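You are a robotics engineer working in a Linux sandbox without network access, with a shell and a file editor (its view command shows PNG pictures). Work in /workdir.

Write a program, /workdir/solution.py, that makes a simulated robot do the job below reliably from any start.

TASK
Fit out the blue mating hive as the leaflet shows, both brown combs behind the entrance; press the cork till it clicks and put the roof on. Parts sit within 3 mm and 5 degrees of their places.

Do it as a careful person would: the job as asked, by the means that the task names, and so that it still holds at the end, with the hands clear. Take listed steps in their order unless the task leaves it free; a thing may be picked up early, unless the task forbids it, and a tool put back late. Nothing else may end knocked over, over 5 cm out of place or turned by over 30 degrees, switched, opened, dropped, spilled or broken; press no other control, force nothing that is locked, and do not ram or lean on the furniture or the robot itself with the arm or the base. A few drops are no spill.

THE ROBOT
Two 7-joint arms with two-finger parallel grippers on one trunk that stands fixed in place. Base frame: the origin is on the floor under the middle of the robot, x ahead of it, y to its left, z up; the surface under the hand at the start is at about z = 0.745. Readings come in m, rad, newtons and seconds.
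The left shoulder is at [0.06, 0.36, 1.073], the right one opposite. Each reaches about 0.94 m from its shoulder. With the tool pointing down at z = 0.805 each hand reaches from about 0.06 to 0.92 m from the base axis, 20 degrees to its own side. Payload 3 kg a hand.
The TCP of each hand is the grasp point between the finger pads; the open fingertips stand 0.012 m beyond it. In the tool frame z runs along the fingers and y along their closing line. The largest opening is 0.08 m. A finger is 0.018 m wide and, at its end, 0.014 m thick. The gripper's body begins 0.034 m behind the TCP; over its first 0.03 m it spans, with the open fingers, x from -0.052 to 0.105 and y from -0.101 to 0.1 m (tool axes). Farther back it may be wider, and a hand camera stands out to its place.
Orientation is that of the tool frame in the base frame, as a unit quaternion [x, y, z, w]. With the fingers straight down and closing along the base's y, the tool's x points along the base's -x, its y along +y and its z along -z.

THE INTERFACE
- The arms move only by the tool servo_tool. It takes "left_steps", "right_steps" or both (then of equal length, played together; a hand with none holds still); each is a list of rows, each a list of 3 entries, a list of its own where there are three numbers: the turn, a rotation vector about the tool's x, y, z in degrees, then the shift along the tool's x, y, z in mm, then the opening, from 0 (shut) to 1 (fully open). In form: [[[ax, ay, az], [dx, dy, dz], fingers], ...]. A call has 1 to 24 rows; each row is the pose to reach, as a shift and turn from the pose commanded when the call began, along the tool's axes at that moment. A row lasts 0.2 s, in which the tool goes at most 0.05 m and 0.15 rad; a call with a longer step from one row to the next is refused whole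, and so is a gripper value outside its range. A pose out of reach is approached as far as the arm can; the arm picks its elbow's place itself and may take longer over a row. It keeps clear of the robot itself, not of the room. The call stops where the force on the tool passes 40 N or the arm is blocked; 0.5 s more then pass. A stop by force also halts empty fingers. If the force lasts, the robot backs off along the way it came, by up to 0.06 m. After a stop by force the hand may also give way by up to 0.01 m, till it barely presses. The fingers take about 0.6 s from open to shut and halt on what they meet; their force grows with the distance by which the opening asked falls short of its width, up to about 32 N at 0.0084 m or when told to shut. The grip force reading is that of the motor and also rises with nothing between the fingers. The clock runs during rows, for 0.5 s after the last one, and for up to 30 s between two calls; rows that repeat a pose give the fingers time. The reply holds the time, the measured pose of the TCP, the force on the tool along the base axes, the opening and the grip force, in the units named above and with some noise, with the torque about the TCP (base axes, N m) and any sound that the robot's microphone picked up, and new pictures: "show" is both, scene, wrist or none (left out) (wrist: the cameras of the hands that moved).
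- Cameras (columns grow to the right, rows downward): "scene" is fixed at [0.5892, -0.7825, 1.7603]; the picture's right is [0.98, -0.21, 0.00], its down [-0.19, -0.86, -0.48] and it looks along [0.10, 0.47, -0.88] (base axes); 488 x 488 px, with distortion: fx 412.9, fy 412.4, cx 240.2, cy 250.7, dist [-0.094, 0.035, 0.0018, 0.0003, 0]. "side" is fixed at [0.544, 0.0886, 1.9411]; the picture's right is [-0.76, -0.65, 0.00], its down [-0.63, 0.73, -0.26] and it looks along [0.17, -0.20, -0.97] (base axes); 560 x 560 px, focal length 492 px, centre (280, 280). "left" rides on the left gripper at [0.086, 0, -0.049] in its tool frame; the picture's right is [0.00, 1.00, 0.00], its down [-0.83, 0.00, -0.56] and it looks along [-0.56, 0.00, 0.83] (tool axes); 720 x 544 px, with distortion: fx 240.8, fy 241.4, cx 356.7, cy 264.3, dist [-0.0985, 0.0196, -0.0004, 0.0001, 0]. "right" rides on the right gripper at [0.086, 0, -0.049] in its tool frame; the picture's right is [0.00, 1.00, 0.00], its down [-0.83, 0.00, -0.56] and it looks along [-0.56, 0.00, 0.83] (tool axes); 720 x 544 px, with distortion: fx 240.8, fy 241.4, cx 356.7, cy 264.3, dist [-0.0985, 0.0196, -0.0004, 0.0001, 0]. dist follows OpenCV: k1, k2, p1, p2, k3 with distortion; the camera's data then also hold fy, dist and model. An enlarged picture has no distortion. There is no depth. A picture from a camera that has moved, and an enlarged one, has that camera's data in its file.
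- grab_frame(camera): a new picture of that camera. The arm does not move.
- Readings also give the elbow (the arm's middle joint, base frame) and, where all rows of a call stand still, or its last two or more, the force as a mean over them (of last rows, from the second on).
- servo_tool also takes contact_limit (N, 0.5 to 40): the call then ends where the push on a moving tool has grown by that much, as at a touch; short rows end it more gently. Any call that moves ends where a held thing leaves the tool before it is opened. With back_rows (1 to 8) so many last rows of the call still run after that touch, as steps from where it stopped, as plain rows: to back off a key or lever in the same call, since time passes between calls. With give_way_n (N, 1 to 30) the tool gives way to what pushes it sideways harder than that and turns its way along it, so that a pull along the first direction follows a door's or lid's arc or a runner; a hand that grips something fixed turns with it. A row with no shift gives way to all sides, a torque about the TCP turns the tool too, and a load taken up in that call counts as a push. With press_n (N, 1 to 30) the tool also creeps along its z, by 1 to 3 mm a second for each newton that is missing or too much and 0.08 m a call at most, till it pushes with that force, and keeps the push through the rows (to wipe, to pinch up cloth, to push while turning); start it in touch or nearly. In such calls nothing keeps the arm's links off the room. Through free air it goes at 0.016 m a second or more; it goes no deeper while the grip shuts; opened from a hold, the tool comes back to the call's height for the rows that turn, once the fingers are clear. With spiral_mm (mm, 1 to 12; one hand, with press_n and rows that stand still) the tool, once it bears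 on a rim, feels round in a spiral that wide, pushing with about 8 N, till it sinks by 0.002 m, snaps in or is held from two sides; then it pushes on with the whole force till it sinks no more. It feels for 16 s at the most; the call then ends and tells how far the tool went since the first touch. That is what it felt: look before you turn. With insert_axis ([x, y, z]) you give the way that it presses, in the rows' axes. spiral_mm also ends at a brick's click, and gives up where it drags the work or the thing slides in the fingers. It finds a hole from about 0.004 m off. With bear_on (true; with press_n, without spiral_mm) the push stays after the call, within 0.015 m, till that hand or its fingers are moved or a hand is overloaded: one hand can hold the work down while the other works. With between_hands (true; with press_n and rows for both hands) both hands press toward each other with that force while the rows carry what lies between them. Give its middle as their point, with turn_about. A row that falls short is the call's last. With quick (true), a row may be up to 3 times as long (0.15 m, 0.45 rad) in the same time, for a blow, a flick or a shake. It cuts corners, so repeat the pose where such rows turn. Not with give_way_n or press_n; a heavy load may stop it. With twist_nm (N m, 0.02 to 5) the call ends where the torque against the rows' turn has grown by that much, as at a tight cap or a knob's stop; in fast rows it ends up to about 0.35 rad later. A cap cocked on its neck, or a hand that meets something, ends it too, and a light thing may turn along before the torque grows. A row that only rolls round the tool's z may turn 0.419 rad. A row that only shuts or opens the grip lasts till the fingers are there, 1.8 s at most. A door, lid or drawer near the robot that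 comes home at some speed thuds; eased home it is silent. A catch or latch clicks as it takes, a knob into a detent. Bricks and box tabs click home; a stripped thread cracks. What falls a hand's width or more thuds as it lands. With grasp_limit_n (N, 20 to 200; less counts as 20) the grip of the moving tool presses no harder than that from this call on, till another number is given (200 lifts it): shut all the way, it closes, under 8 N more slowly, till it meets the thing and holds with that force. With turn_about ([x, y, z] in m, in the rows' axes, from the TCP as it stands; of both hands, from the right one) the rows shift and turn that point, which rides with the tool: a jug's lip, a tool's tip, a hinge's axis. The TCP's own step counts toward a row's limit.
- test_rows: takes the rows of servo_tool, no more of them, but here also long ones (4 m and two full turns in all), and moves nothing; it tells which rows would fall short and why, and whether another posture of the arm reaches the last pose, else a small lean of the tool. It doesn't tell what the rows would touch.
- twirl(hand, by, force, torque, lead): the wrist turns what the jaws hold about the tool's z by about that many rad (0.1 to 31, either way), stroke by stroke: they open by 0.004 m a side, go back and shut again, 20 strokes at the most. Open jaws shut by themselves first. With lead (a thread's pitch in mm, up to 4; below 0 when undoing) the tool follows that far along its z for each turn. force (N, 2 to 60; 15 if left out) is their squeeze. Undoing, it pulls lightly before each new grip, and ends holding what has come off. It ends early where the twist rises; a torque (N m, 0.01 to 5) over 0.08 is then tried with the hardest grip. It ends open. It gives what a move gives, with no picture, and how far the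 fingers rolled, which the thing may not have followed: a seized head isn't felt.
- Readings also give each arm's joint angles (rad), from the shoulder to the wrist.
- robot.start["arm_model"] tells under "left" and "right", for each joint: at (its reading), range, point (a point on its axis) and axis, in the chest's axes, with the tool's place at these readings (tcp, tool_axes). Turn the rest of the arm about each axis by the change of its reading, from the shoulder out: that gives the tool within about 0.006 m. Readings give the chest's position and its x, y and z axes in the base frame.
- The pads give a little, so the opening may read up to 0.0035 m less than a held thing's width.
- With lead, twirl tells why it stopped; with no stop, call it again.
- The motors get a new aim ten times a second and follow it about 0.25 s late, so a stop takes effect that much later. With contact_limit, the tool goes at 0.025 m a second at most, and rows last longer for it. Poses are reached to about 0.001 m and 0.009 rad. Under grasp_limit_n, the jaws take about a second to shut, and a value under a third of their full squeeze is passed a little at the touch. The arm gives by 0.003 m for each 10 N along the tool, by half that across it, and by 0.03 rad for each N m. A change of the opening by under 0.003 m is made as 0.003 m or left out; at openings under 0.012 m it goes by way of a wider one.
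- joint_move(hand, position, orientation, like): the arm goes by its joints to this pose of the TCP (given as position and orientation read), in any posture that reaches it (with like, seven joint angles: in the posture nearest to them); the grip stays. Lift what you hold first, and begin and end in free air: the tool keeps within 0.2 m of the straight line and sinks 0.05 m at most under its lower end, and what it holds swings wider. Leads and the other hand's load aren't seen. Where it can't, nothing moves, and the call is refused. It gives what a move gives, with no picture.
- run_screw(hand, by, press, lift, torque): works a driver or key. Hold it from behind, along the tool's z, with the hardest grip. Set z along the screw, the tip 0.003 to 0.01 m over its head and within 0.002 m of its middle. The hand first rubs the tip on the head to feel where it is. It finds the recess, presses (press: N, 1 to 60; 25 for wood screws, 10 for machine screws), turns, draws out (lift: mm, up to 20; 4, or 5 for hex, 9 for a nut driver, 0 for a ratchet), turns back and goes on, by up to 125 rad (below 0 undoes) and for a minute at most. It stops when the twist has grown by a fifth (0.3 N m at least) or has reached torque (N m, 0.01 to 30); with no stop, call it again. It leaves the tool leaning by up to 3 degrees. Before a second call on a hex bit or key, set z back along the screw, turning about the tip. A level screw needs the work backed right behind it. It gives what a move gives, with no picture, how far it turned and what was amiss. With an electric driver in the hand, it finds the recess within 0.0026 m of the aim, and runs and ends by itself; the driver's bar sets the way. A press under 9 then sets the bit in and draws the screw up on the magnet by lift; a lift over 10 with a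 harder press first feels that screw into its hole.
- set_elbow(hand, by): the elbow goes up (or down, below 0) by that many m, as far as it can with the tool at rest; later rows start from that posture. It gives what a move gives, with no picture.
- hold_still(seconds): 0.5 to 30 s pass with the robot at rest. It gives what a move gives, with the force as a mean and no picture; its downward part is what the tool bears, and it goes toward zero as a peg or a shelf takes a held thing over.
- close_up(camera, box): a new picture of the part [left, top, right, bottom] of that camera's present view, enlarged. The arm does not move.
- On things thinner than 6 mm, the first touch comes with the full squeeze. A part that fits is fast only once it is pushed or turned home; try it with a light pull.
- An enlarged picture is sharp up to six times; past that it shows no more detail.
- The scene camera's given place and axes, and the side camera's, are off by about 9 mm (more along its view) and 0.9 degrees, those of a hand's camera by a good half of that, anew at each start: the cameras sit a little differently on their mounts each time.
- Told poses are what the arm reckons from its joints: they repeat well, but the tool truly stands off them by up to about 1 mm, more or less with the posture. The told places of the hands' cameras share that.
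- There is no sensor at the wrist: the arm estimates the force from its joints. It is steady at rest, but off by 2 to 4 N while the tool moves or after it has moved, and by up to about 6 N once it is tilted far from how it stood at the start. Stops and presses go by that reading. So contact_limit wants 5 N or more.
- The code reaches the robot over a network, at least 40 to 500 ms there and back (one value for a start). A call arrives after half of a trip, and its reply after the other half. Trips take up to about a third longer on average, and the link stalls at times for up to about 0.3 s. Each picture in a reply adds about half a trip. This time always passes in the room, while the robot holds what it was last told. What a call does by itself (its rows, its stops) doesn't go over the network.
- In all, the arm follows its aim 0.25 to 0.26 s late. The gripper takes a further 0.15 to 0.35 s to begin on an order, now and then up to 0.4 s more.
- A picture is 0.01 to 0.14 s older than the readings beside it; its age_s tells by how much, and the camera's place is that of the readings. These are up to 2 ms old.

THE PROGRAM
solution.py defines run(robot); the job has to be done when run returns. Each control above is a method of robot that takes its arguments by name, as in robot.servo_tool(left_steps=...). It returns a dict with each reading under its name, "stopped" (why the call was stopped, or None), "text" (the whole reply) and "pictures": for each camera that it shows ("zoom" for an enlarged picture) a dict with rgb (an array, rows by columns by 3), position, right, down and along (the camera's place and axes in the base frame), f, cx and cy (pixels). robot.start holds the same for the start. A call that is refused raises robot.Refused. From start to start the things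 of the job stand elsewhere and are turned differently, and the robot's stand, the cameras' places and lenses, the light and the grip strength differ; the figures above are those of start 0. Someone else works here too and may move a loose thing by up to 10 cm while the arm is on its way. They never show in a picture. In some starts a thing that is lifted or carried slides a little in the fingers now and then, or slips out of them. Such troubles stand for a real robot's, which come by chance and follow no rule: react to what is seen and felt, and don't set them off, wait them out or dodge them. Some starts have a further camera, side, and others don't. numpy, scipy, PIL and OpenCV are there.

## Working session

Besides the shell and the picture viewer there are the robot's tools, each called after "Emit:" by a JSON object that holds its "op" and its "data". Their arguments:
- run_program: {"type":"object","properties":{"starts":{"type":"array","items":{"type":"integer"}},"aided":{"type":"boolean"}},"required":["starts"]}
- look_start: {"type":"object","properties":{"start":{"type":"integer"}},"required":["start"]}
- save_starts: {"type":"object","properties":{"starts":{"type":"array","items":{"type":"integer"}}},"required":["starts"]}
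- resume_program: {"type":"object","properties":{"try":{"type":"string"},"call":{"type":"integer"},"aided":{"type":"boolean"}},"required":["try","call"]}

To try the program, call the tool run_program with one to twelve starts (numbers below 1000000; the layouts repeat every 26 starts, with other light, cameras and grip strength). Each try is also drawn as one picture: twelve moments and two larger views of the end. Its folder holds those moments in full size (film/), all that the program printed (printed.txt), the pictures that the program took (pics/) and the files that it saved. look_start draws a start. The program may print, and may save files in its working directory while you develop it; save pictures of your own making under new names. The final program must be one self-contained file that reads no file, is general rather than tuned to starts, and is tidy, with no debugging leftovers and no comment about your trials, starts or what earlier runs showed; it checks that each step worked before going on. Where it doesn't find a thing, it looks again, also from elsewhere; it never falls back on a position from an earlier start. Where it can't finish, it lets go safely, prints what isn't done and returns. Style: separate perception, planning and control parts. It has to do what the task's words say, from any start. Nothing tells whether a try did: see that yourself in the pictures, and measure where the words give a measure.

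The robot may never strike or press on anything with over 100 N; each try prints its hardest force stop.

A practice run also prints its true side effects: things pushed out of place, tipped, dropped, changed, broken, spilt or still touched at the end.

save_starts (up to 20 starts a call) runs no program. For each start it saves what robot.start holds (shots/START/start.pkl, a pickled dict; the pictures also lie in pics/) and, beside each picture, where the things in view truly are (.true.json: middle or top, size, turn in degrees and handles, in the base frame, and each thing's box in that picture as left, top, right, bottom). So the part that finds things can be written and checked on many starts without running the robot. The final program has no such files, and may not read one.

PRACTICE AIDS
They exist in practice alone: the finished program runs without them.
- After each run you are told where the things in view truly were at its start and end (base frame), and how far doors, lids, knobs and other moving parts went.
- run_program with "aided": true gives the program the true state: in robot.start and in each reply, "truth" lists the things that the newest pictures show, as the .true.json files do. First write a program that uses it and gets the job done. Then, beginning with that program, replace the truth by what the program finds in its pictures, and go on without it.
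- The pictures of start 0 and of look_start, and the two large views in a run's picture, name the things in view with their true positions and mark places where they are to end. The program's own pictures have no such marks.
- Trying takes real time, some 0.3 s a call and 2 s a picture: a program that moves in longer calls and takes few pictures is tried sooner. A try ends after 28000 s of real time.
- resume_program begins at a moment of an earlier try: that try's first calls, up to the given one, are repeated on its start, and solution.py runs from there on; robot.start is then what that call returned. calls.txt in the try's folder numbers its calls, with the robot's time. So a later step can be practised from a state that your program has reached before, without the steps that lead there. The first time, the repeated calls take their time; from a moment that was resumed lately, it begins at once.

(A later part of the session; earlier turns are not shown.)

```bash
cd /workdir; ls; wc -l src/*; cat src/a_geometry* src/b_models*
```

```text
base.py
br.sh
build.py
dev.py
ed.py
f2.py
f3.py
f4.py
f5.py
f6.py
f7.py
f_hive.py
mk.py
mkres.py
pics
pr.sh
runs
s1.py
s2.py
s3.py
s4.py
s5.py
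shots
solution.py
src
start0
t1.py
t10.py
t11.py
t12.py
t13.py
t14.py
t15.py
t16.py
t17.py
t18.py
t19.py
t2.py
t20.py
t21.py
t22.py
t23.py
t24.py
t25.py
t26.py
t27.py
t28.py
t29.py
t3.py
t30.py
t4.py
t5.py
t6.py
t7.py
t8.py
t9.py
t_all.py
t_drop.py
t_flat.py
t_log.py
t_nudge.py
t_only.py
t_res.py
t_survey.py
t_sv2.py
tools_ba.py
tools_mont.py
tools_rect.py
tools_truth.py
v
   234 src/a_geometry.py
   256 src/b_models.py
   285 src/c_fitting.py
   228 src/d_finding.py
   232 src/e_world.py
   133 src/f_kinematics.py
   172 src/g1_room.py
   203 src/g2_grasps.py
   148 src/g3_pushes.py
   225 src/g4_tight.py
   135 src/h_arm.py
   197 src/i_mover.py
   194 src/j_skills.py
   181 src/k_job.py
  2823 total
import functools
import itertools
from dataclasses import dataclass, field, replace

import cv2
import numpy as np
from scipy import ndimage
from scipy.spatial import ConvexHull
from scipy.spatial.transform import Rotation

# ======================================================================================
# Geometry: rigid poses (4 x 4, metres) and solids made of convex pieces
# ======================================================================================

MM = 0.001
DEG = np.pi / 180
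EX, EY, EZ = np.eye(3)


def pose(rotation=None, position=(0, 0, 0)):
    result = np.eye(4)
    if rotation is not None:
        result[:3, :3] = rotation
    result[:3, 3] = position
    return result


def shift(x=0.0, y=0.0, z=0.0):
    return pose(None, (x, y, z))


def rot(axis, angle=1.0):
    return Rotation.from_rotvec(np.asarray(axis, float) * angle).as_matrix()


def rotvec(rotation):
    return Rotation.from_matrix(rotation[:3, :3]).as_rotvec()


def inverse(frame):
    return pose(frame[:3, :3].T, -frame[:3, :3].T @ frame[:3, 3])


def apply(frame, points):
    return np.asarray(points) @ frame[:3, :3].T + frame[:3, 3]


def apply_all(frames, points):
    return points @ frames[:, :3, :3].transpose(0, 2, 1) + frames[:, None, :3, 3]


def moved(frame, offset):
    return pose(frame[:3, :3], frame[:3, 3] + offset)


def unit(vector):
    vector = np.asarray(vector, float)
    return vector / np.maximum(np.linalg.norm(vector, axis=-1, keepdims=True), 1e-12)


def norm(vector):
    return float(np.linalg.norm(vector))


def angle_between(first, second):
    """The angle of the turn that takes one pose's axes into the other's."""
    return float(np.arccos(np.clip((np.sum(first[:3, :3] * second[:3, :3]) - 1) / 2, -1, 1)))


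def distance(first, second):
    return norm(first[:3, 3] - second[:3, 3])


def tilt_of(frame):
    return float(np.arccos(np.clip(frame[2, 2], -1, 1)))


def yaw_of(frame):
    return float(np.arctan2(frame[1, 0] - frame[0, 1], frame[0, 0] + frame[1, 1]))


def upright(x, y, z, yaw):
    return pose(rot(EZ, yaw), (x, y, z))


def align(first, second):
    """The smallest rotation that takes one direction into another."""
    first, second = unit(first), unit(second)
    axis = np.cross(first, second)
    if norm(axis) < 1e-9:
        if first @ second > 0:
            return np.eye(3)
        axis = np.cross(first, EX if abs(first[0]) < 0.9 else EY)
    return rot(unit(axis), np.arccos(np.clip(first @ second, -1, 1)))


def between(first, second, share):
    turn = rotvec(first[:3, :3].T @ second[:3, :3])
    return pose(first[:3, :3] @ rot(turn, share), first[:3, 3] + share * (second[:3, 3] - first[:3, 3]))


class Piece:
    """A convex solid: the hull of points given in millimetres."""

    def __init__(self, points, material):
        self.points = np.asarray(points, float) * MM
        self.material = material
        hull = ConvexHull(self.points)
        planes, face_of = [], []
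        for equation in hull.equations:
            same = [k for k, plane in enumerate(planes) if np.abs(plane - equation).max() < 1e-6]
            face_of.append(same[0] if same else len(planes))
            if not same:
                planes.append(equation)
        self.normals, self.offsets = np.array(planes)[:, :3], -np.array(planes)[:, 3]
        edges = [(*np.delete(corners, k), face_of[facet], face_of[other])
                 for facet, corners in enumerate(hull.simplices)
                 for k, other in enumerate(hull.neighbors[facet]) if face_of[facet] < face_of[other]]
        self.edges, self.triangles = np.array(edges), hull.simplices
        self.centre = (self.points.min(0) + self.points.max(0)) / 2
        self.radius = np.linalg.norm(self.points - self.centre, axis=1).max()


class Solid:
    """A union of convex pieces."""

    def __init__(self, pieces):
        self.pieces = list(pieces)
        self.points = np.vstack([piece.points for piece in self.pieces])
        self.low, self.high = self.points.min(0), self.points.max(0)
        self.centre = (self.low + self.high) / 2
        self.radius = np.linalg.norm(self.points - self.centre, axis=1).max()
        first = np.cumsum([0] + [len(piece.points) for piece in self.pieces])
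        self.edge_ends = np.vstack([piece.edges[:, :2] + at for piece, at in zip(self.pieces, first)])
        self.edge_normals = np.vstack([piece.normals[piece.edges[:, 2:]] for piece in self.pieces])
        self.piece_centres = np.array([piece.centre for piece in self.pieces])
        self.piece_radii = np.array([piece.radius for piece in self.pieces])

    @functools.lru_cache(maxsize=None)
    def skin(self, spacing):
        """Points all over the surface."""
        points = []
        for piece in self.pieces:
            for corners in piece.points[piece.triangles]:
                count = int(np.linalg.norm(corners - np.roll(corners, 1, 0), axis=1).max() / spacing * 1.5) + 1
                first, second = np.triu_indices(count + 1)
                points.append(np.column_stack([first, second - first, count - second]) @ corners / count)
        points = np.vstack(points)
        outermost = np.argsort(-np.linalg.norm(points - self.centre, axis=1))
        cells = np.round(points[outermost] / spacing)
        return points[outermost[np.unique(cells, axis=0, return_index=True)[1]]]

    def gaps(self, points, reach):
        """How far each point (in the solid's frame) stands off it, up to reach."""
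        flat = points.reshape(-1, 3)
        result = np.full(len(flat), reach)
        near = np.flatnonzero(np.all((flat > self.low - reach) & (flat < self.high + reach), axis=1))
        for piece in self.pieces if len(near) else ():
            result[near] = np.minimum(result[near], (flat[near] @ piece.normals.T - piece.offsets).max(1))
        return result.reshape(points.shape[:-1])


@dataclass(eq=False)
class Body:
    """A solid at a pose."""
    name: str
    solid: Solid
    pose: np.ndarray

    @property
    def middle(self):
        return apply(self.pose, self.solid.centre)

    @property
    def corners(self):
        return apply(self.pose, self.solid.points)

    def at(self, new_pose):
        return Body(self.name, self.solid, new_pose)


def cast(origin, directions, bodies):
    """First hits of unit rays: their length, the normal and material there, and the body's index."""
    count = len(directions)
    length, normal = np.full(count, np.inf), np.zeros((count, 3))
    material, owner = np.full(count, "", object), np.full(count, -1)
    for index, body in enumerate(bodies):
        turn = body.pose[:3, :3]
        start, ways = (origin - body.pose[:3, 3]) @ turn, directions @ turn
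        offsets = body.solid.piece_centres - start
        passing = (offsets ** 2).sum(1) - (ways @ offsets.T) ** 2 < body.solid.piece_radii ** 2
        for k in np.flatnonzero(passing.any(0)):
            piece, rays = body.solid.pieces[k], np.flatnonzero(passing[:, k])
            slope = ways[rays] @ piece.normals.T
            slope[np.abs(slope) < 1e-12] = 1e-12
            crossing = (piece.offsets - piece.normals @ start) / slope
            entries = np.where(slope < 0, crossing, -np.inf)
            face, entry = entries.argmax(1), entries.max(1)
            hit = (entry < np.where(slope > 0, crossing, np.inf).min(1)) & (entry > 0) & (entry < length[rays])
            rays = rays[hit]
            length[rays], normal[rays] = entry[hit], piece.normals[face[hit]] @ turn.T
            material[rays], owner[rays] = piece.material, index
    return length, normal, material, owner


def box(xs, ys, zs, material):
    return Piece(list(itertools.product(xs, ys, zs)), material)


def bevelled(xs, ys, zs, bevel, material):
    """A box with all its edges cut off."""
    spans = [sorted(span) for span in (xs, ys, zs)]
    inner = [(low + bevel, high - bevel) for low, high in spans]
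    return Piece([point for axis in range(3)
                  for point in itertools.product(*[(spans if k == axis else inner)[k] for k in range(3)])], material)


def rounded(xs, ys, zs, radius, material):
    """A box with all its edges rounded."""
    steps = np.arange(5) * np.pi / 8
    octant = np.array([EZ] + [rot(EZ, around) @ rot(EY, down) @ EZ for down in steps[1:] for around in steps])
    middle, half = np.mean([xs, ys, zs], axis=1), np.ptp([xs, ys, zs], axis=1) / 2
    return Piece(np.vstack([middle + signs * (half - radius + radius * octant)
                            for signs in itertools.product((-1, 1), repeat=3)]), material)


def prism(profile_xz, ys, material):
    return Piece([(x, y, z) for x, z in profile_xz for y in ys], material)


def turned(profile_rz, material, centre=(0, 0), sides=24):
    angles = np.arange(sides) * 2 * np.pi / sides
    return Piece([(centre[0] + r * np.cos(a), centre[1] + r * np.sin(a), z)
                  for r, z in profile_rz for a in angles], material)
# ======================================================================================
# Models: the things of the job and the gripper (millimetres, origin at the bottom's middle)
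# ======================================================================================

TABLE = 0.745
BOARD = 12 * MM
ROUND = 24          # turns about its axis that stand for a round thing's


@dataclass
class Colour:
    """A hue, and the saturations and brightnesses from which a pixel begins to count and counts fully."""
    hue: float
    spread: float
    saturation: tuple
    brightness: tuple = (8, 20)
    stands_out: bool = True     # from the wood around it


COLOURS = {
    "blue": Colour(205, 28, (0.10, 0.22)),
    "red": Colour(6, 11, (0.55, 0.72)),
    "purple": Colour(280, 28, (0.30, 0.45)),
    "green": Colour(118, 38, (0.30, 0.45)),
    "yellow": Colour(47, 9, (0.58, 0.70)),
    "orange": Colour(27, 11, (0.62, 0.96), (30, 55)),
    "white": Colour(0, 400, (0.52, 0.20), (50, 90), False),
    "brown": Colour(25, 16, (0.15, 0.35), (175, 140), False),
}

DELICATE = ("wax",)

SLOTS_X = (-95, -63, -31, 1, 33)
EXCLUDER_X, FEEDER_X, ENTRANCE_X = 52, 85, -47
RACK_X, RACK_Y = (-63, -20, 23, 66, 109), 65


def hive_solid():
    pieces = [box((-119, 119), (-59.7, 59.7), (0, 8), "blue"),
              box((ENTRANCE_X - 40, ENTRANCE_X + 40), (-85, -59.7), (1.5, 7.7), "blue")]
    gaps = [(x - 9.7, x + 9.7) for x in SLOTS_X] + [(EXCLUDER_X - 2.7, EXCLUDER_X + 2.7)]
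    ends = [-111.5, *itertools.chain(*gaps), 111.5]
    for side in (-1, 1):
        pieces += [box((-119, 119), (side * 48, side * 59.7), (0, 81.7), "blue"),
                   box((-119, 119), (side * 55, side * 59.7), (0, 100), "blue"),
                   box((side * 111.5, side * 119), (-59.7, 59.7), (0, 94.5), "blue"),
                   box((side * 114.4, side * 119), (-59.7, 59.7), (0, 100), "blue"),
                   box((ENTRANCE_X + side * 21, ENTRANCE_X + side * 25.8), (-68, -59.7), (7.7, 39.2), "steel"),
                   box((ENTRANCE_X + side * 15, ENTRANCE_X + side * 21), (-68, -64.7), (7.7, 39.2), "steel")]
        pieces += [box((EXCLUDER_X + way * 2.7, EXCLUDER_X + way * 6.3), (side * 42, side * 48), (8, 85.2), "wood")
                   for way in (-1, 1)]
        for start, end in zip(ends[::2], ends[1::2]):
            tops = (start + 2 * (start > ends[0]), end - 2 * (end < ends[-1]))
            profile = [*itertools.product((start, end), (81.7, 90.4)), *((x, 94.5) for x in tops)]
            pieces.append(prism(profile, (side * 48, side * 55), "wood"))
    return Solid(pieces)


def feeder_solid():
    pieces = [box((-22, 22), (-43.6, 43.6), (0, 4), "orange")]
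    for side in (-1, 1):
        pieces += [box((side * 22, side * 25), (-46.4, 46.4), (0, 83.6), "orange"),
                   box((-22, 22), (side * 43.6, side * 46.4), (0, 83.6), "orange")]
    return Solid(pieces)


def frame_solid(colour, comb_half):
    pieces = [box((-9, 9), (-53.5, 53.5), (66, 78), colour), box((-6, 6), (-44, 44), (0, 4), colour),
              box((-comb_half, comb_half), (-39.5, 39.5), (4, 66), colour)]
    return Solid(pieces + [box((-6, 6), (side * 39.5, side * 44), (0, 66), colour) for side in (-1, 1)])


def cover_solid():
    holes = [turned([(radius, 5), (radius, 6.02)], "hole", (x, 0)) for x, radius in ((ENTRANCE_X, 6.1), (FEEDER_X, 11))]
    return Solid([box((-113, 113), (-53.5, 53.5), (0, 6), "amber"),
                  bevelled((-10, 45), (-7, 7), (5.9, 20), 2, "handle"), *holes])


def frame_board_solid():
    pieces = [box((-140, 140), (-135, 135), (0, 12), "wood"),
              box((-115.5, -49.5), (-122.5, -92.5), (12, 27), "wood"),
              box((-103.5, -61.5), (-110, -105), (26, 27.02), "hole"),
              box((-132, -34), (-64.5, -25.5), (12, 46), "wood"),
              turned([(6.1, 45), (6.1, 46.02)], "hole", (-54.5, -45)),
              box((-130, -102), (RACK_Y - 55, RACK_Y + 55), (12, 35), "wood")]
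    for side in (-1, 1):
        rail = (RACK_Y + side * 48, RACK_Y + side * 58)
        pieces += [box((-84, 131), rail, (74, 86), "wood"),
                   box((-84, 131), (RACK_Y + side * 55, RACK_Y + side * 58), (86, 90), "wood"),
                   box((-84, -74), rail, (12, 74), "wood"), box((121, 131), rail, (12, 74), "wood")]
    return Solid(pieces)


@functools.lru_cache(maxsize=None)
def finger_solid(opening_mm):
    pieces = []
    for side in (-1, 1):
        def across(*ys):
            return [side * (opening_mm / 2 + y) for y in ys]
        pieces += [prism([(x * half, z) for half, z in ((9.3, -7.5), (9.3, 9), (6.5, 11.8)) for x in (-1, 1)],
                         across(0, 15.3), "robot"),
                   Piece([(x * half, y, z) for half, ys, z in ((9.5, (1, 16), -7), (11, (12, 27), -23))
                          for x in (-1, 1) for y in across(*ys)], "robot"),
                   box((-11, 11), across(10, 27), (-36, -23), "robot")]
    return Solid(pieces)


PALM = Solid([
    Piece([(x * half, y, z) for half, z in ((21, -34), (31, -65), (31, -112)) for x in (-1, 1) for y in (-102, 102)],
          "robot"),
    box((-53, -20), (-14, 14), (-84, -46), "robot"),
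    Piece([(x, y, z) for x, z in ((76, -51), (112, -51), (112, -85), (30, -105), (30, -85)) for y in (-15, 15)],
          "lens"),
    box((-25, 25), (-105, 95), (-160, -112), "robot"),
    turned([(48, -112), (55, -260)], "robot", sides=12)])


def gripper_solid(opening):
    pieces = [piece for piece in PALM.pieces if piece.material == "robot"]
    return Solid([*finger_solid(round(opening / MM)).pieces, *pieces])


@dataclass
class Site:
    """A place where the pads can hold a thing: its middle, the closing line, the width and a cost."""
    point: tuple
    closing: np.ndarray
    width: float
    cost: float = 0.0
    play: float = 9.0       # how much wider the jaws come
    step: float = 15.0      # degrees between the sides from which they may come


@dataclass(eq=False)
class Kind:
    solid: Solid
    colour: str = None      # by which it can be found in any pose
    spins: int = 1          # equal turns about z that leave it, and its sites, as they were
    sites: list = ()
    rests: tuple = (EZ,)    # its own directions that may point up when it is set down
    flats: tuple = (EZ,)    # those that point up where it shows level faces to find it by
    on_table: bool = False  # always stands upright on the bare table
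    lid: bool = False       # hides its seat from the camera
    flips: bool = False     # is the same upside down
    squeeze: float = 200    # the hardest grip that it may be given, in N

    @property
    def least_support(self):
        """How well pictures have to bear it out; the plain outline of a lid is easily met by chance."""
        return 0.62 if self.lid else 0.38


def frame_kind(colour, comb_half):
    sites = [Site((0, 0, 72), EX, 18), Site((0, 25, 72), EX, 18, 1.5), Site((0, 46, 72), EX, 18, 2.5),
             Site((4, 54, 72), EZ, 12, 3), Site((-4, 54, 72), EZ, 12, 3)]
    return Kind(frame_solid(colour, comb_half), colour, 2, sites, rests=(unit((0, 66, 9.5)),), flats=(EX,))


BROWN_COMB, YELLOW_FRAME = frame_kind("brown", 8.5), frame_kind("yellow", 1)

KINDS = {
    "hive": Kind(hive_solid(), on_table=True, rests=(), sites=[
        site for side in (-1, 1) for site in (*(Site((x, side * 53.85, 91), EY, 11.7) for x in (-79, -15, 17)),
                                              Site((side * 115.25, 0, 89), EX, 7.5, 1),
                                              Site((0, side * 57.35, 99), EY, 4.7, 2))]),
    "frame board": Kind(frame_board_solid(), on_table=True),
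    "roof board": Kind(Solid([box((-135, 135), (-145, 145), (0, 12), "wood")]), spins=2, on_table=True),
    "feeder": Kind(feeder_solid(), "orange", 2, [
        Site((23.5, 0, 77), EX, 3), Site((0, 45, 77), EY, 3, 1),
        *(Site((0, y, z), EX, 50, 1) for y in (0, 32) for z in (12, 42, 74))], rests=(EZ, EY)),
    "fondant": Kind(Solid([rounded((-17.7, 17.7), (-39, 39), (0, 66), 5, "white")]), "white", 2, [
        Site((0, 0, 58), EX, 36), Site((0, 29, 33), EX, 36, 1), Site((7, 0, 33), EZ, 66, 1),
        *(Site((0, y, 54), EX, 36, 1) for y in (-29, 29))], rests=(EZ, EY), flips=True, squeeze=20),
    "excluder": Kind(Solid([box((-2, 2), (-47, 47), (0, 84), "green")]), "green", 2, [
        Site((0, 0, 76), EX, 4), *(Site((0, 40, z), EX, 4, 2) for z in (42, 76))], rests=(), flats=(), flips=True),
    "brown comb 1": BROWN_COMB, "brown comb 2": BROWN_COMB,
    "yellow frame 1": YELLOW_FRAME, "yellow frame 2": YELLOW_FRAME, "yellow frame 3": YELLOW_FRAME,
    "gate": Kind(Solid([box((-20, 20), (-2, 2), (0, 52), "red"), bevelled((-8, 8), (-19, -1.9), (36, 52), 2, "red")]),
                 "red", 1, [Site((0, -12.5, 45), EX, 16), Site((0, 0, 8), EY, 4, 1), Site((0, -8.5, 44), EY, 21, 1),
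                            *(Site((0, 0, z), EX, 40, 0.5) for z in (12, 28, 42)),
                            *(Site((x, 0, 18), EY, 4, 1) for x in (-13, 13)),
                            *(Site((x, 0, 26), EZ, 52, 1.5) for x in (-13, 13))],
                 rests=(-EY, EY, rot(EX, -65 * DEG) @ EZ), flats=()),
    "inner cover": Kind(cover_solid(), sites=[Site((1, 0, 14), EY, 14), Site((18, 0, 14), EY, 14, 1)], lid=True),
    "cell holder": Kind(Solid([turned([(2, 0), (4.3, 5), (5, 12), (5, 22)], "wax"), turned([(5, 22), (5, 30)], "cup"),
                               turned([(11.8, 30), (11.8, 33)], "purple"),
                               turned([(6.7, 33), (6.7, 46), (5.7, 47)], "purple")]), "purple", ROUND,
                        [Site((0, 0, 43.5), EX, 13.4, step=90), Site((0, 0, 41), EX, 13.4, 0.3, step=7.5),
                         Site((0, 0, 41), EX, 13.4, 2.3, 4.6, 7.5), Site((0, 0, 31.5), EX, 23.6, 3)],
                        rests=(rot(EY, 74 * DEG) @ EZ,), flats=()),
    "cork": Kind(Solid([turned([(8.7, 0), (10.2, 5), (10.2, 11)], "cork"),
                        turned([(14.9, 11), (14.9, 24.5), (13.4, 26)], "cork")]), None, ROUND,
                 [Site((0, 0, 19), EX, 29.8), Site((0, 0, 5), EX, 20.4, 2)], rests=(EZ, EX), flats=(EZ, -EZ)),
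    "roof": Kind(Solid([box((-127.2, 127.2), (-68, 68), (0, 43), "grey"), box((-128, 128), (-69, 69), (43, 44), "tin"),
                        bevelled((-45, 45), (-8, 8), (43.9, 63), 3, "handle")]), None, 2,
                 [Site((0, 0, 53), EY, 16), Site((18, 0, 53), EY, 16, 1.5)], lid=True),
}


@dataclass(eq=False)
class Place:
    """Where a part goes: what it goes into (None for the open table) and its pose there."""
    base: str
    seat: np.ndarray
    entry: float = 0.0      # how far above its seat the part meets the narrowest spot
    drop: float = 2 * MM    # how far it may slide into its seat by itself
    roomy: bool = False     # the seat's walls don't centre the part
    wide: tuple = (0, 0, 0)  # how far it keeps to the side, in the base's axes, on its way down to that spot


def place(base, position_mm, entry_mm, drop_mm, turn=None):
    return Place(base, pose(turn, np.multiply(position_mm, MM)), entry_mm * MM, drop_mm * MM)


# The leaflet's steps.
LEAFLET = {
    "feeder": place("hive", (FEEDER_X, 0, 8), 86.5, 4),
    "fondant": replace(place("feeder", (0, 0, 4), 80, 45), roomy=True),
    "excluder": place("hive", (EXCLUDER_X, 0, 8), 77.2, 18),
    "brown comb 1": place("hive", (SLOTS_X[1], 0, 16), 18, 19),
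    "brown comb 2": place("hive", (SLOTS_X[2], 0, 16), 18, 19),
    "yellow frame 1": place("hive", (SLOTS_X[0], 0, 16), 18, 19),
    "yellow frame 2": place("hive", (SLOTS_X[3], 0, 16), 18, 19),
    "yellow frame 3": place("hive", (SLOTS_X[4], 0, 16), 18, 19),
    "gate": replace(place("hive", (ENTRANCE_X, -62, 8), 31.2, 16), wide=-2.5 * MM * EY),
    "inner cover": place("hive", (0, 0, 94.5), 5.5, 2),
    "cell holder": place("inner cover", (ENTRANCE_X, 0, -24), 30, 10),
    "cork": place("inner cover", (FEEDER_X, 0, -5), 11, 2),
    "roof": place("hive", (0, 0, 85), 15, 2),
}

# The stands on the frame board: the parts are looked for there first, and can be put there to take a new grip.
RACK = [place("frame board", (x, RACK_Y, 20), 70, 4) for x in RACK_X]
STANDS = {
    KINDS["excluder"]: [place("frame board", (-116, RACK_Y, 12), 23, 4)],
    BROWN_COMB: RACK,
    YELLOW_FRAME: RACK,
    KINDS["gate"]: [place("frame board", (-82.5, -107.5, 12), 15, 8, rot(EZ, turn)) for turn in (0, np.pi)],
    KINDS["cell holder"]: [place("frame board", (-54.5, -45, 16), 30, 10)],
    KINDS["cork"]: [place("frame board", (-111, -45, 35), 11, 4)],
}


def body_of(name, at):
    return Body(name, KINDS[name].solid, at)


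def twins_of(name, at):
    """All poses in which the thing looks and works as it does at this one."""
    count = KINDS[name].spins
    if count == ROUND:
        level = np.cross(at[:3, 2], EZ) if np.sin(tilt_of(at)) > 0.2 else np.cross(EY, at[:3, 2])
        at = pose(np.column_stack([unit(level), np.cross(at[:3, 2], unit(level)), at[:3, 2]]), at[:3, 3])
    overturned = pose(rot(EX, np.pi), EZ * KINDS[name].solid.high[2])
    return np.array([at @ pose(rot(EZ, 2 * np.pi * k / count)) @ flip
                     for flip in (np.eye(4), overturned)[:1 + KINDS[name].flips] for k in range(count)])
```

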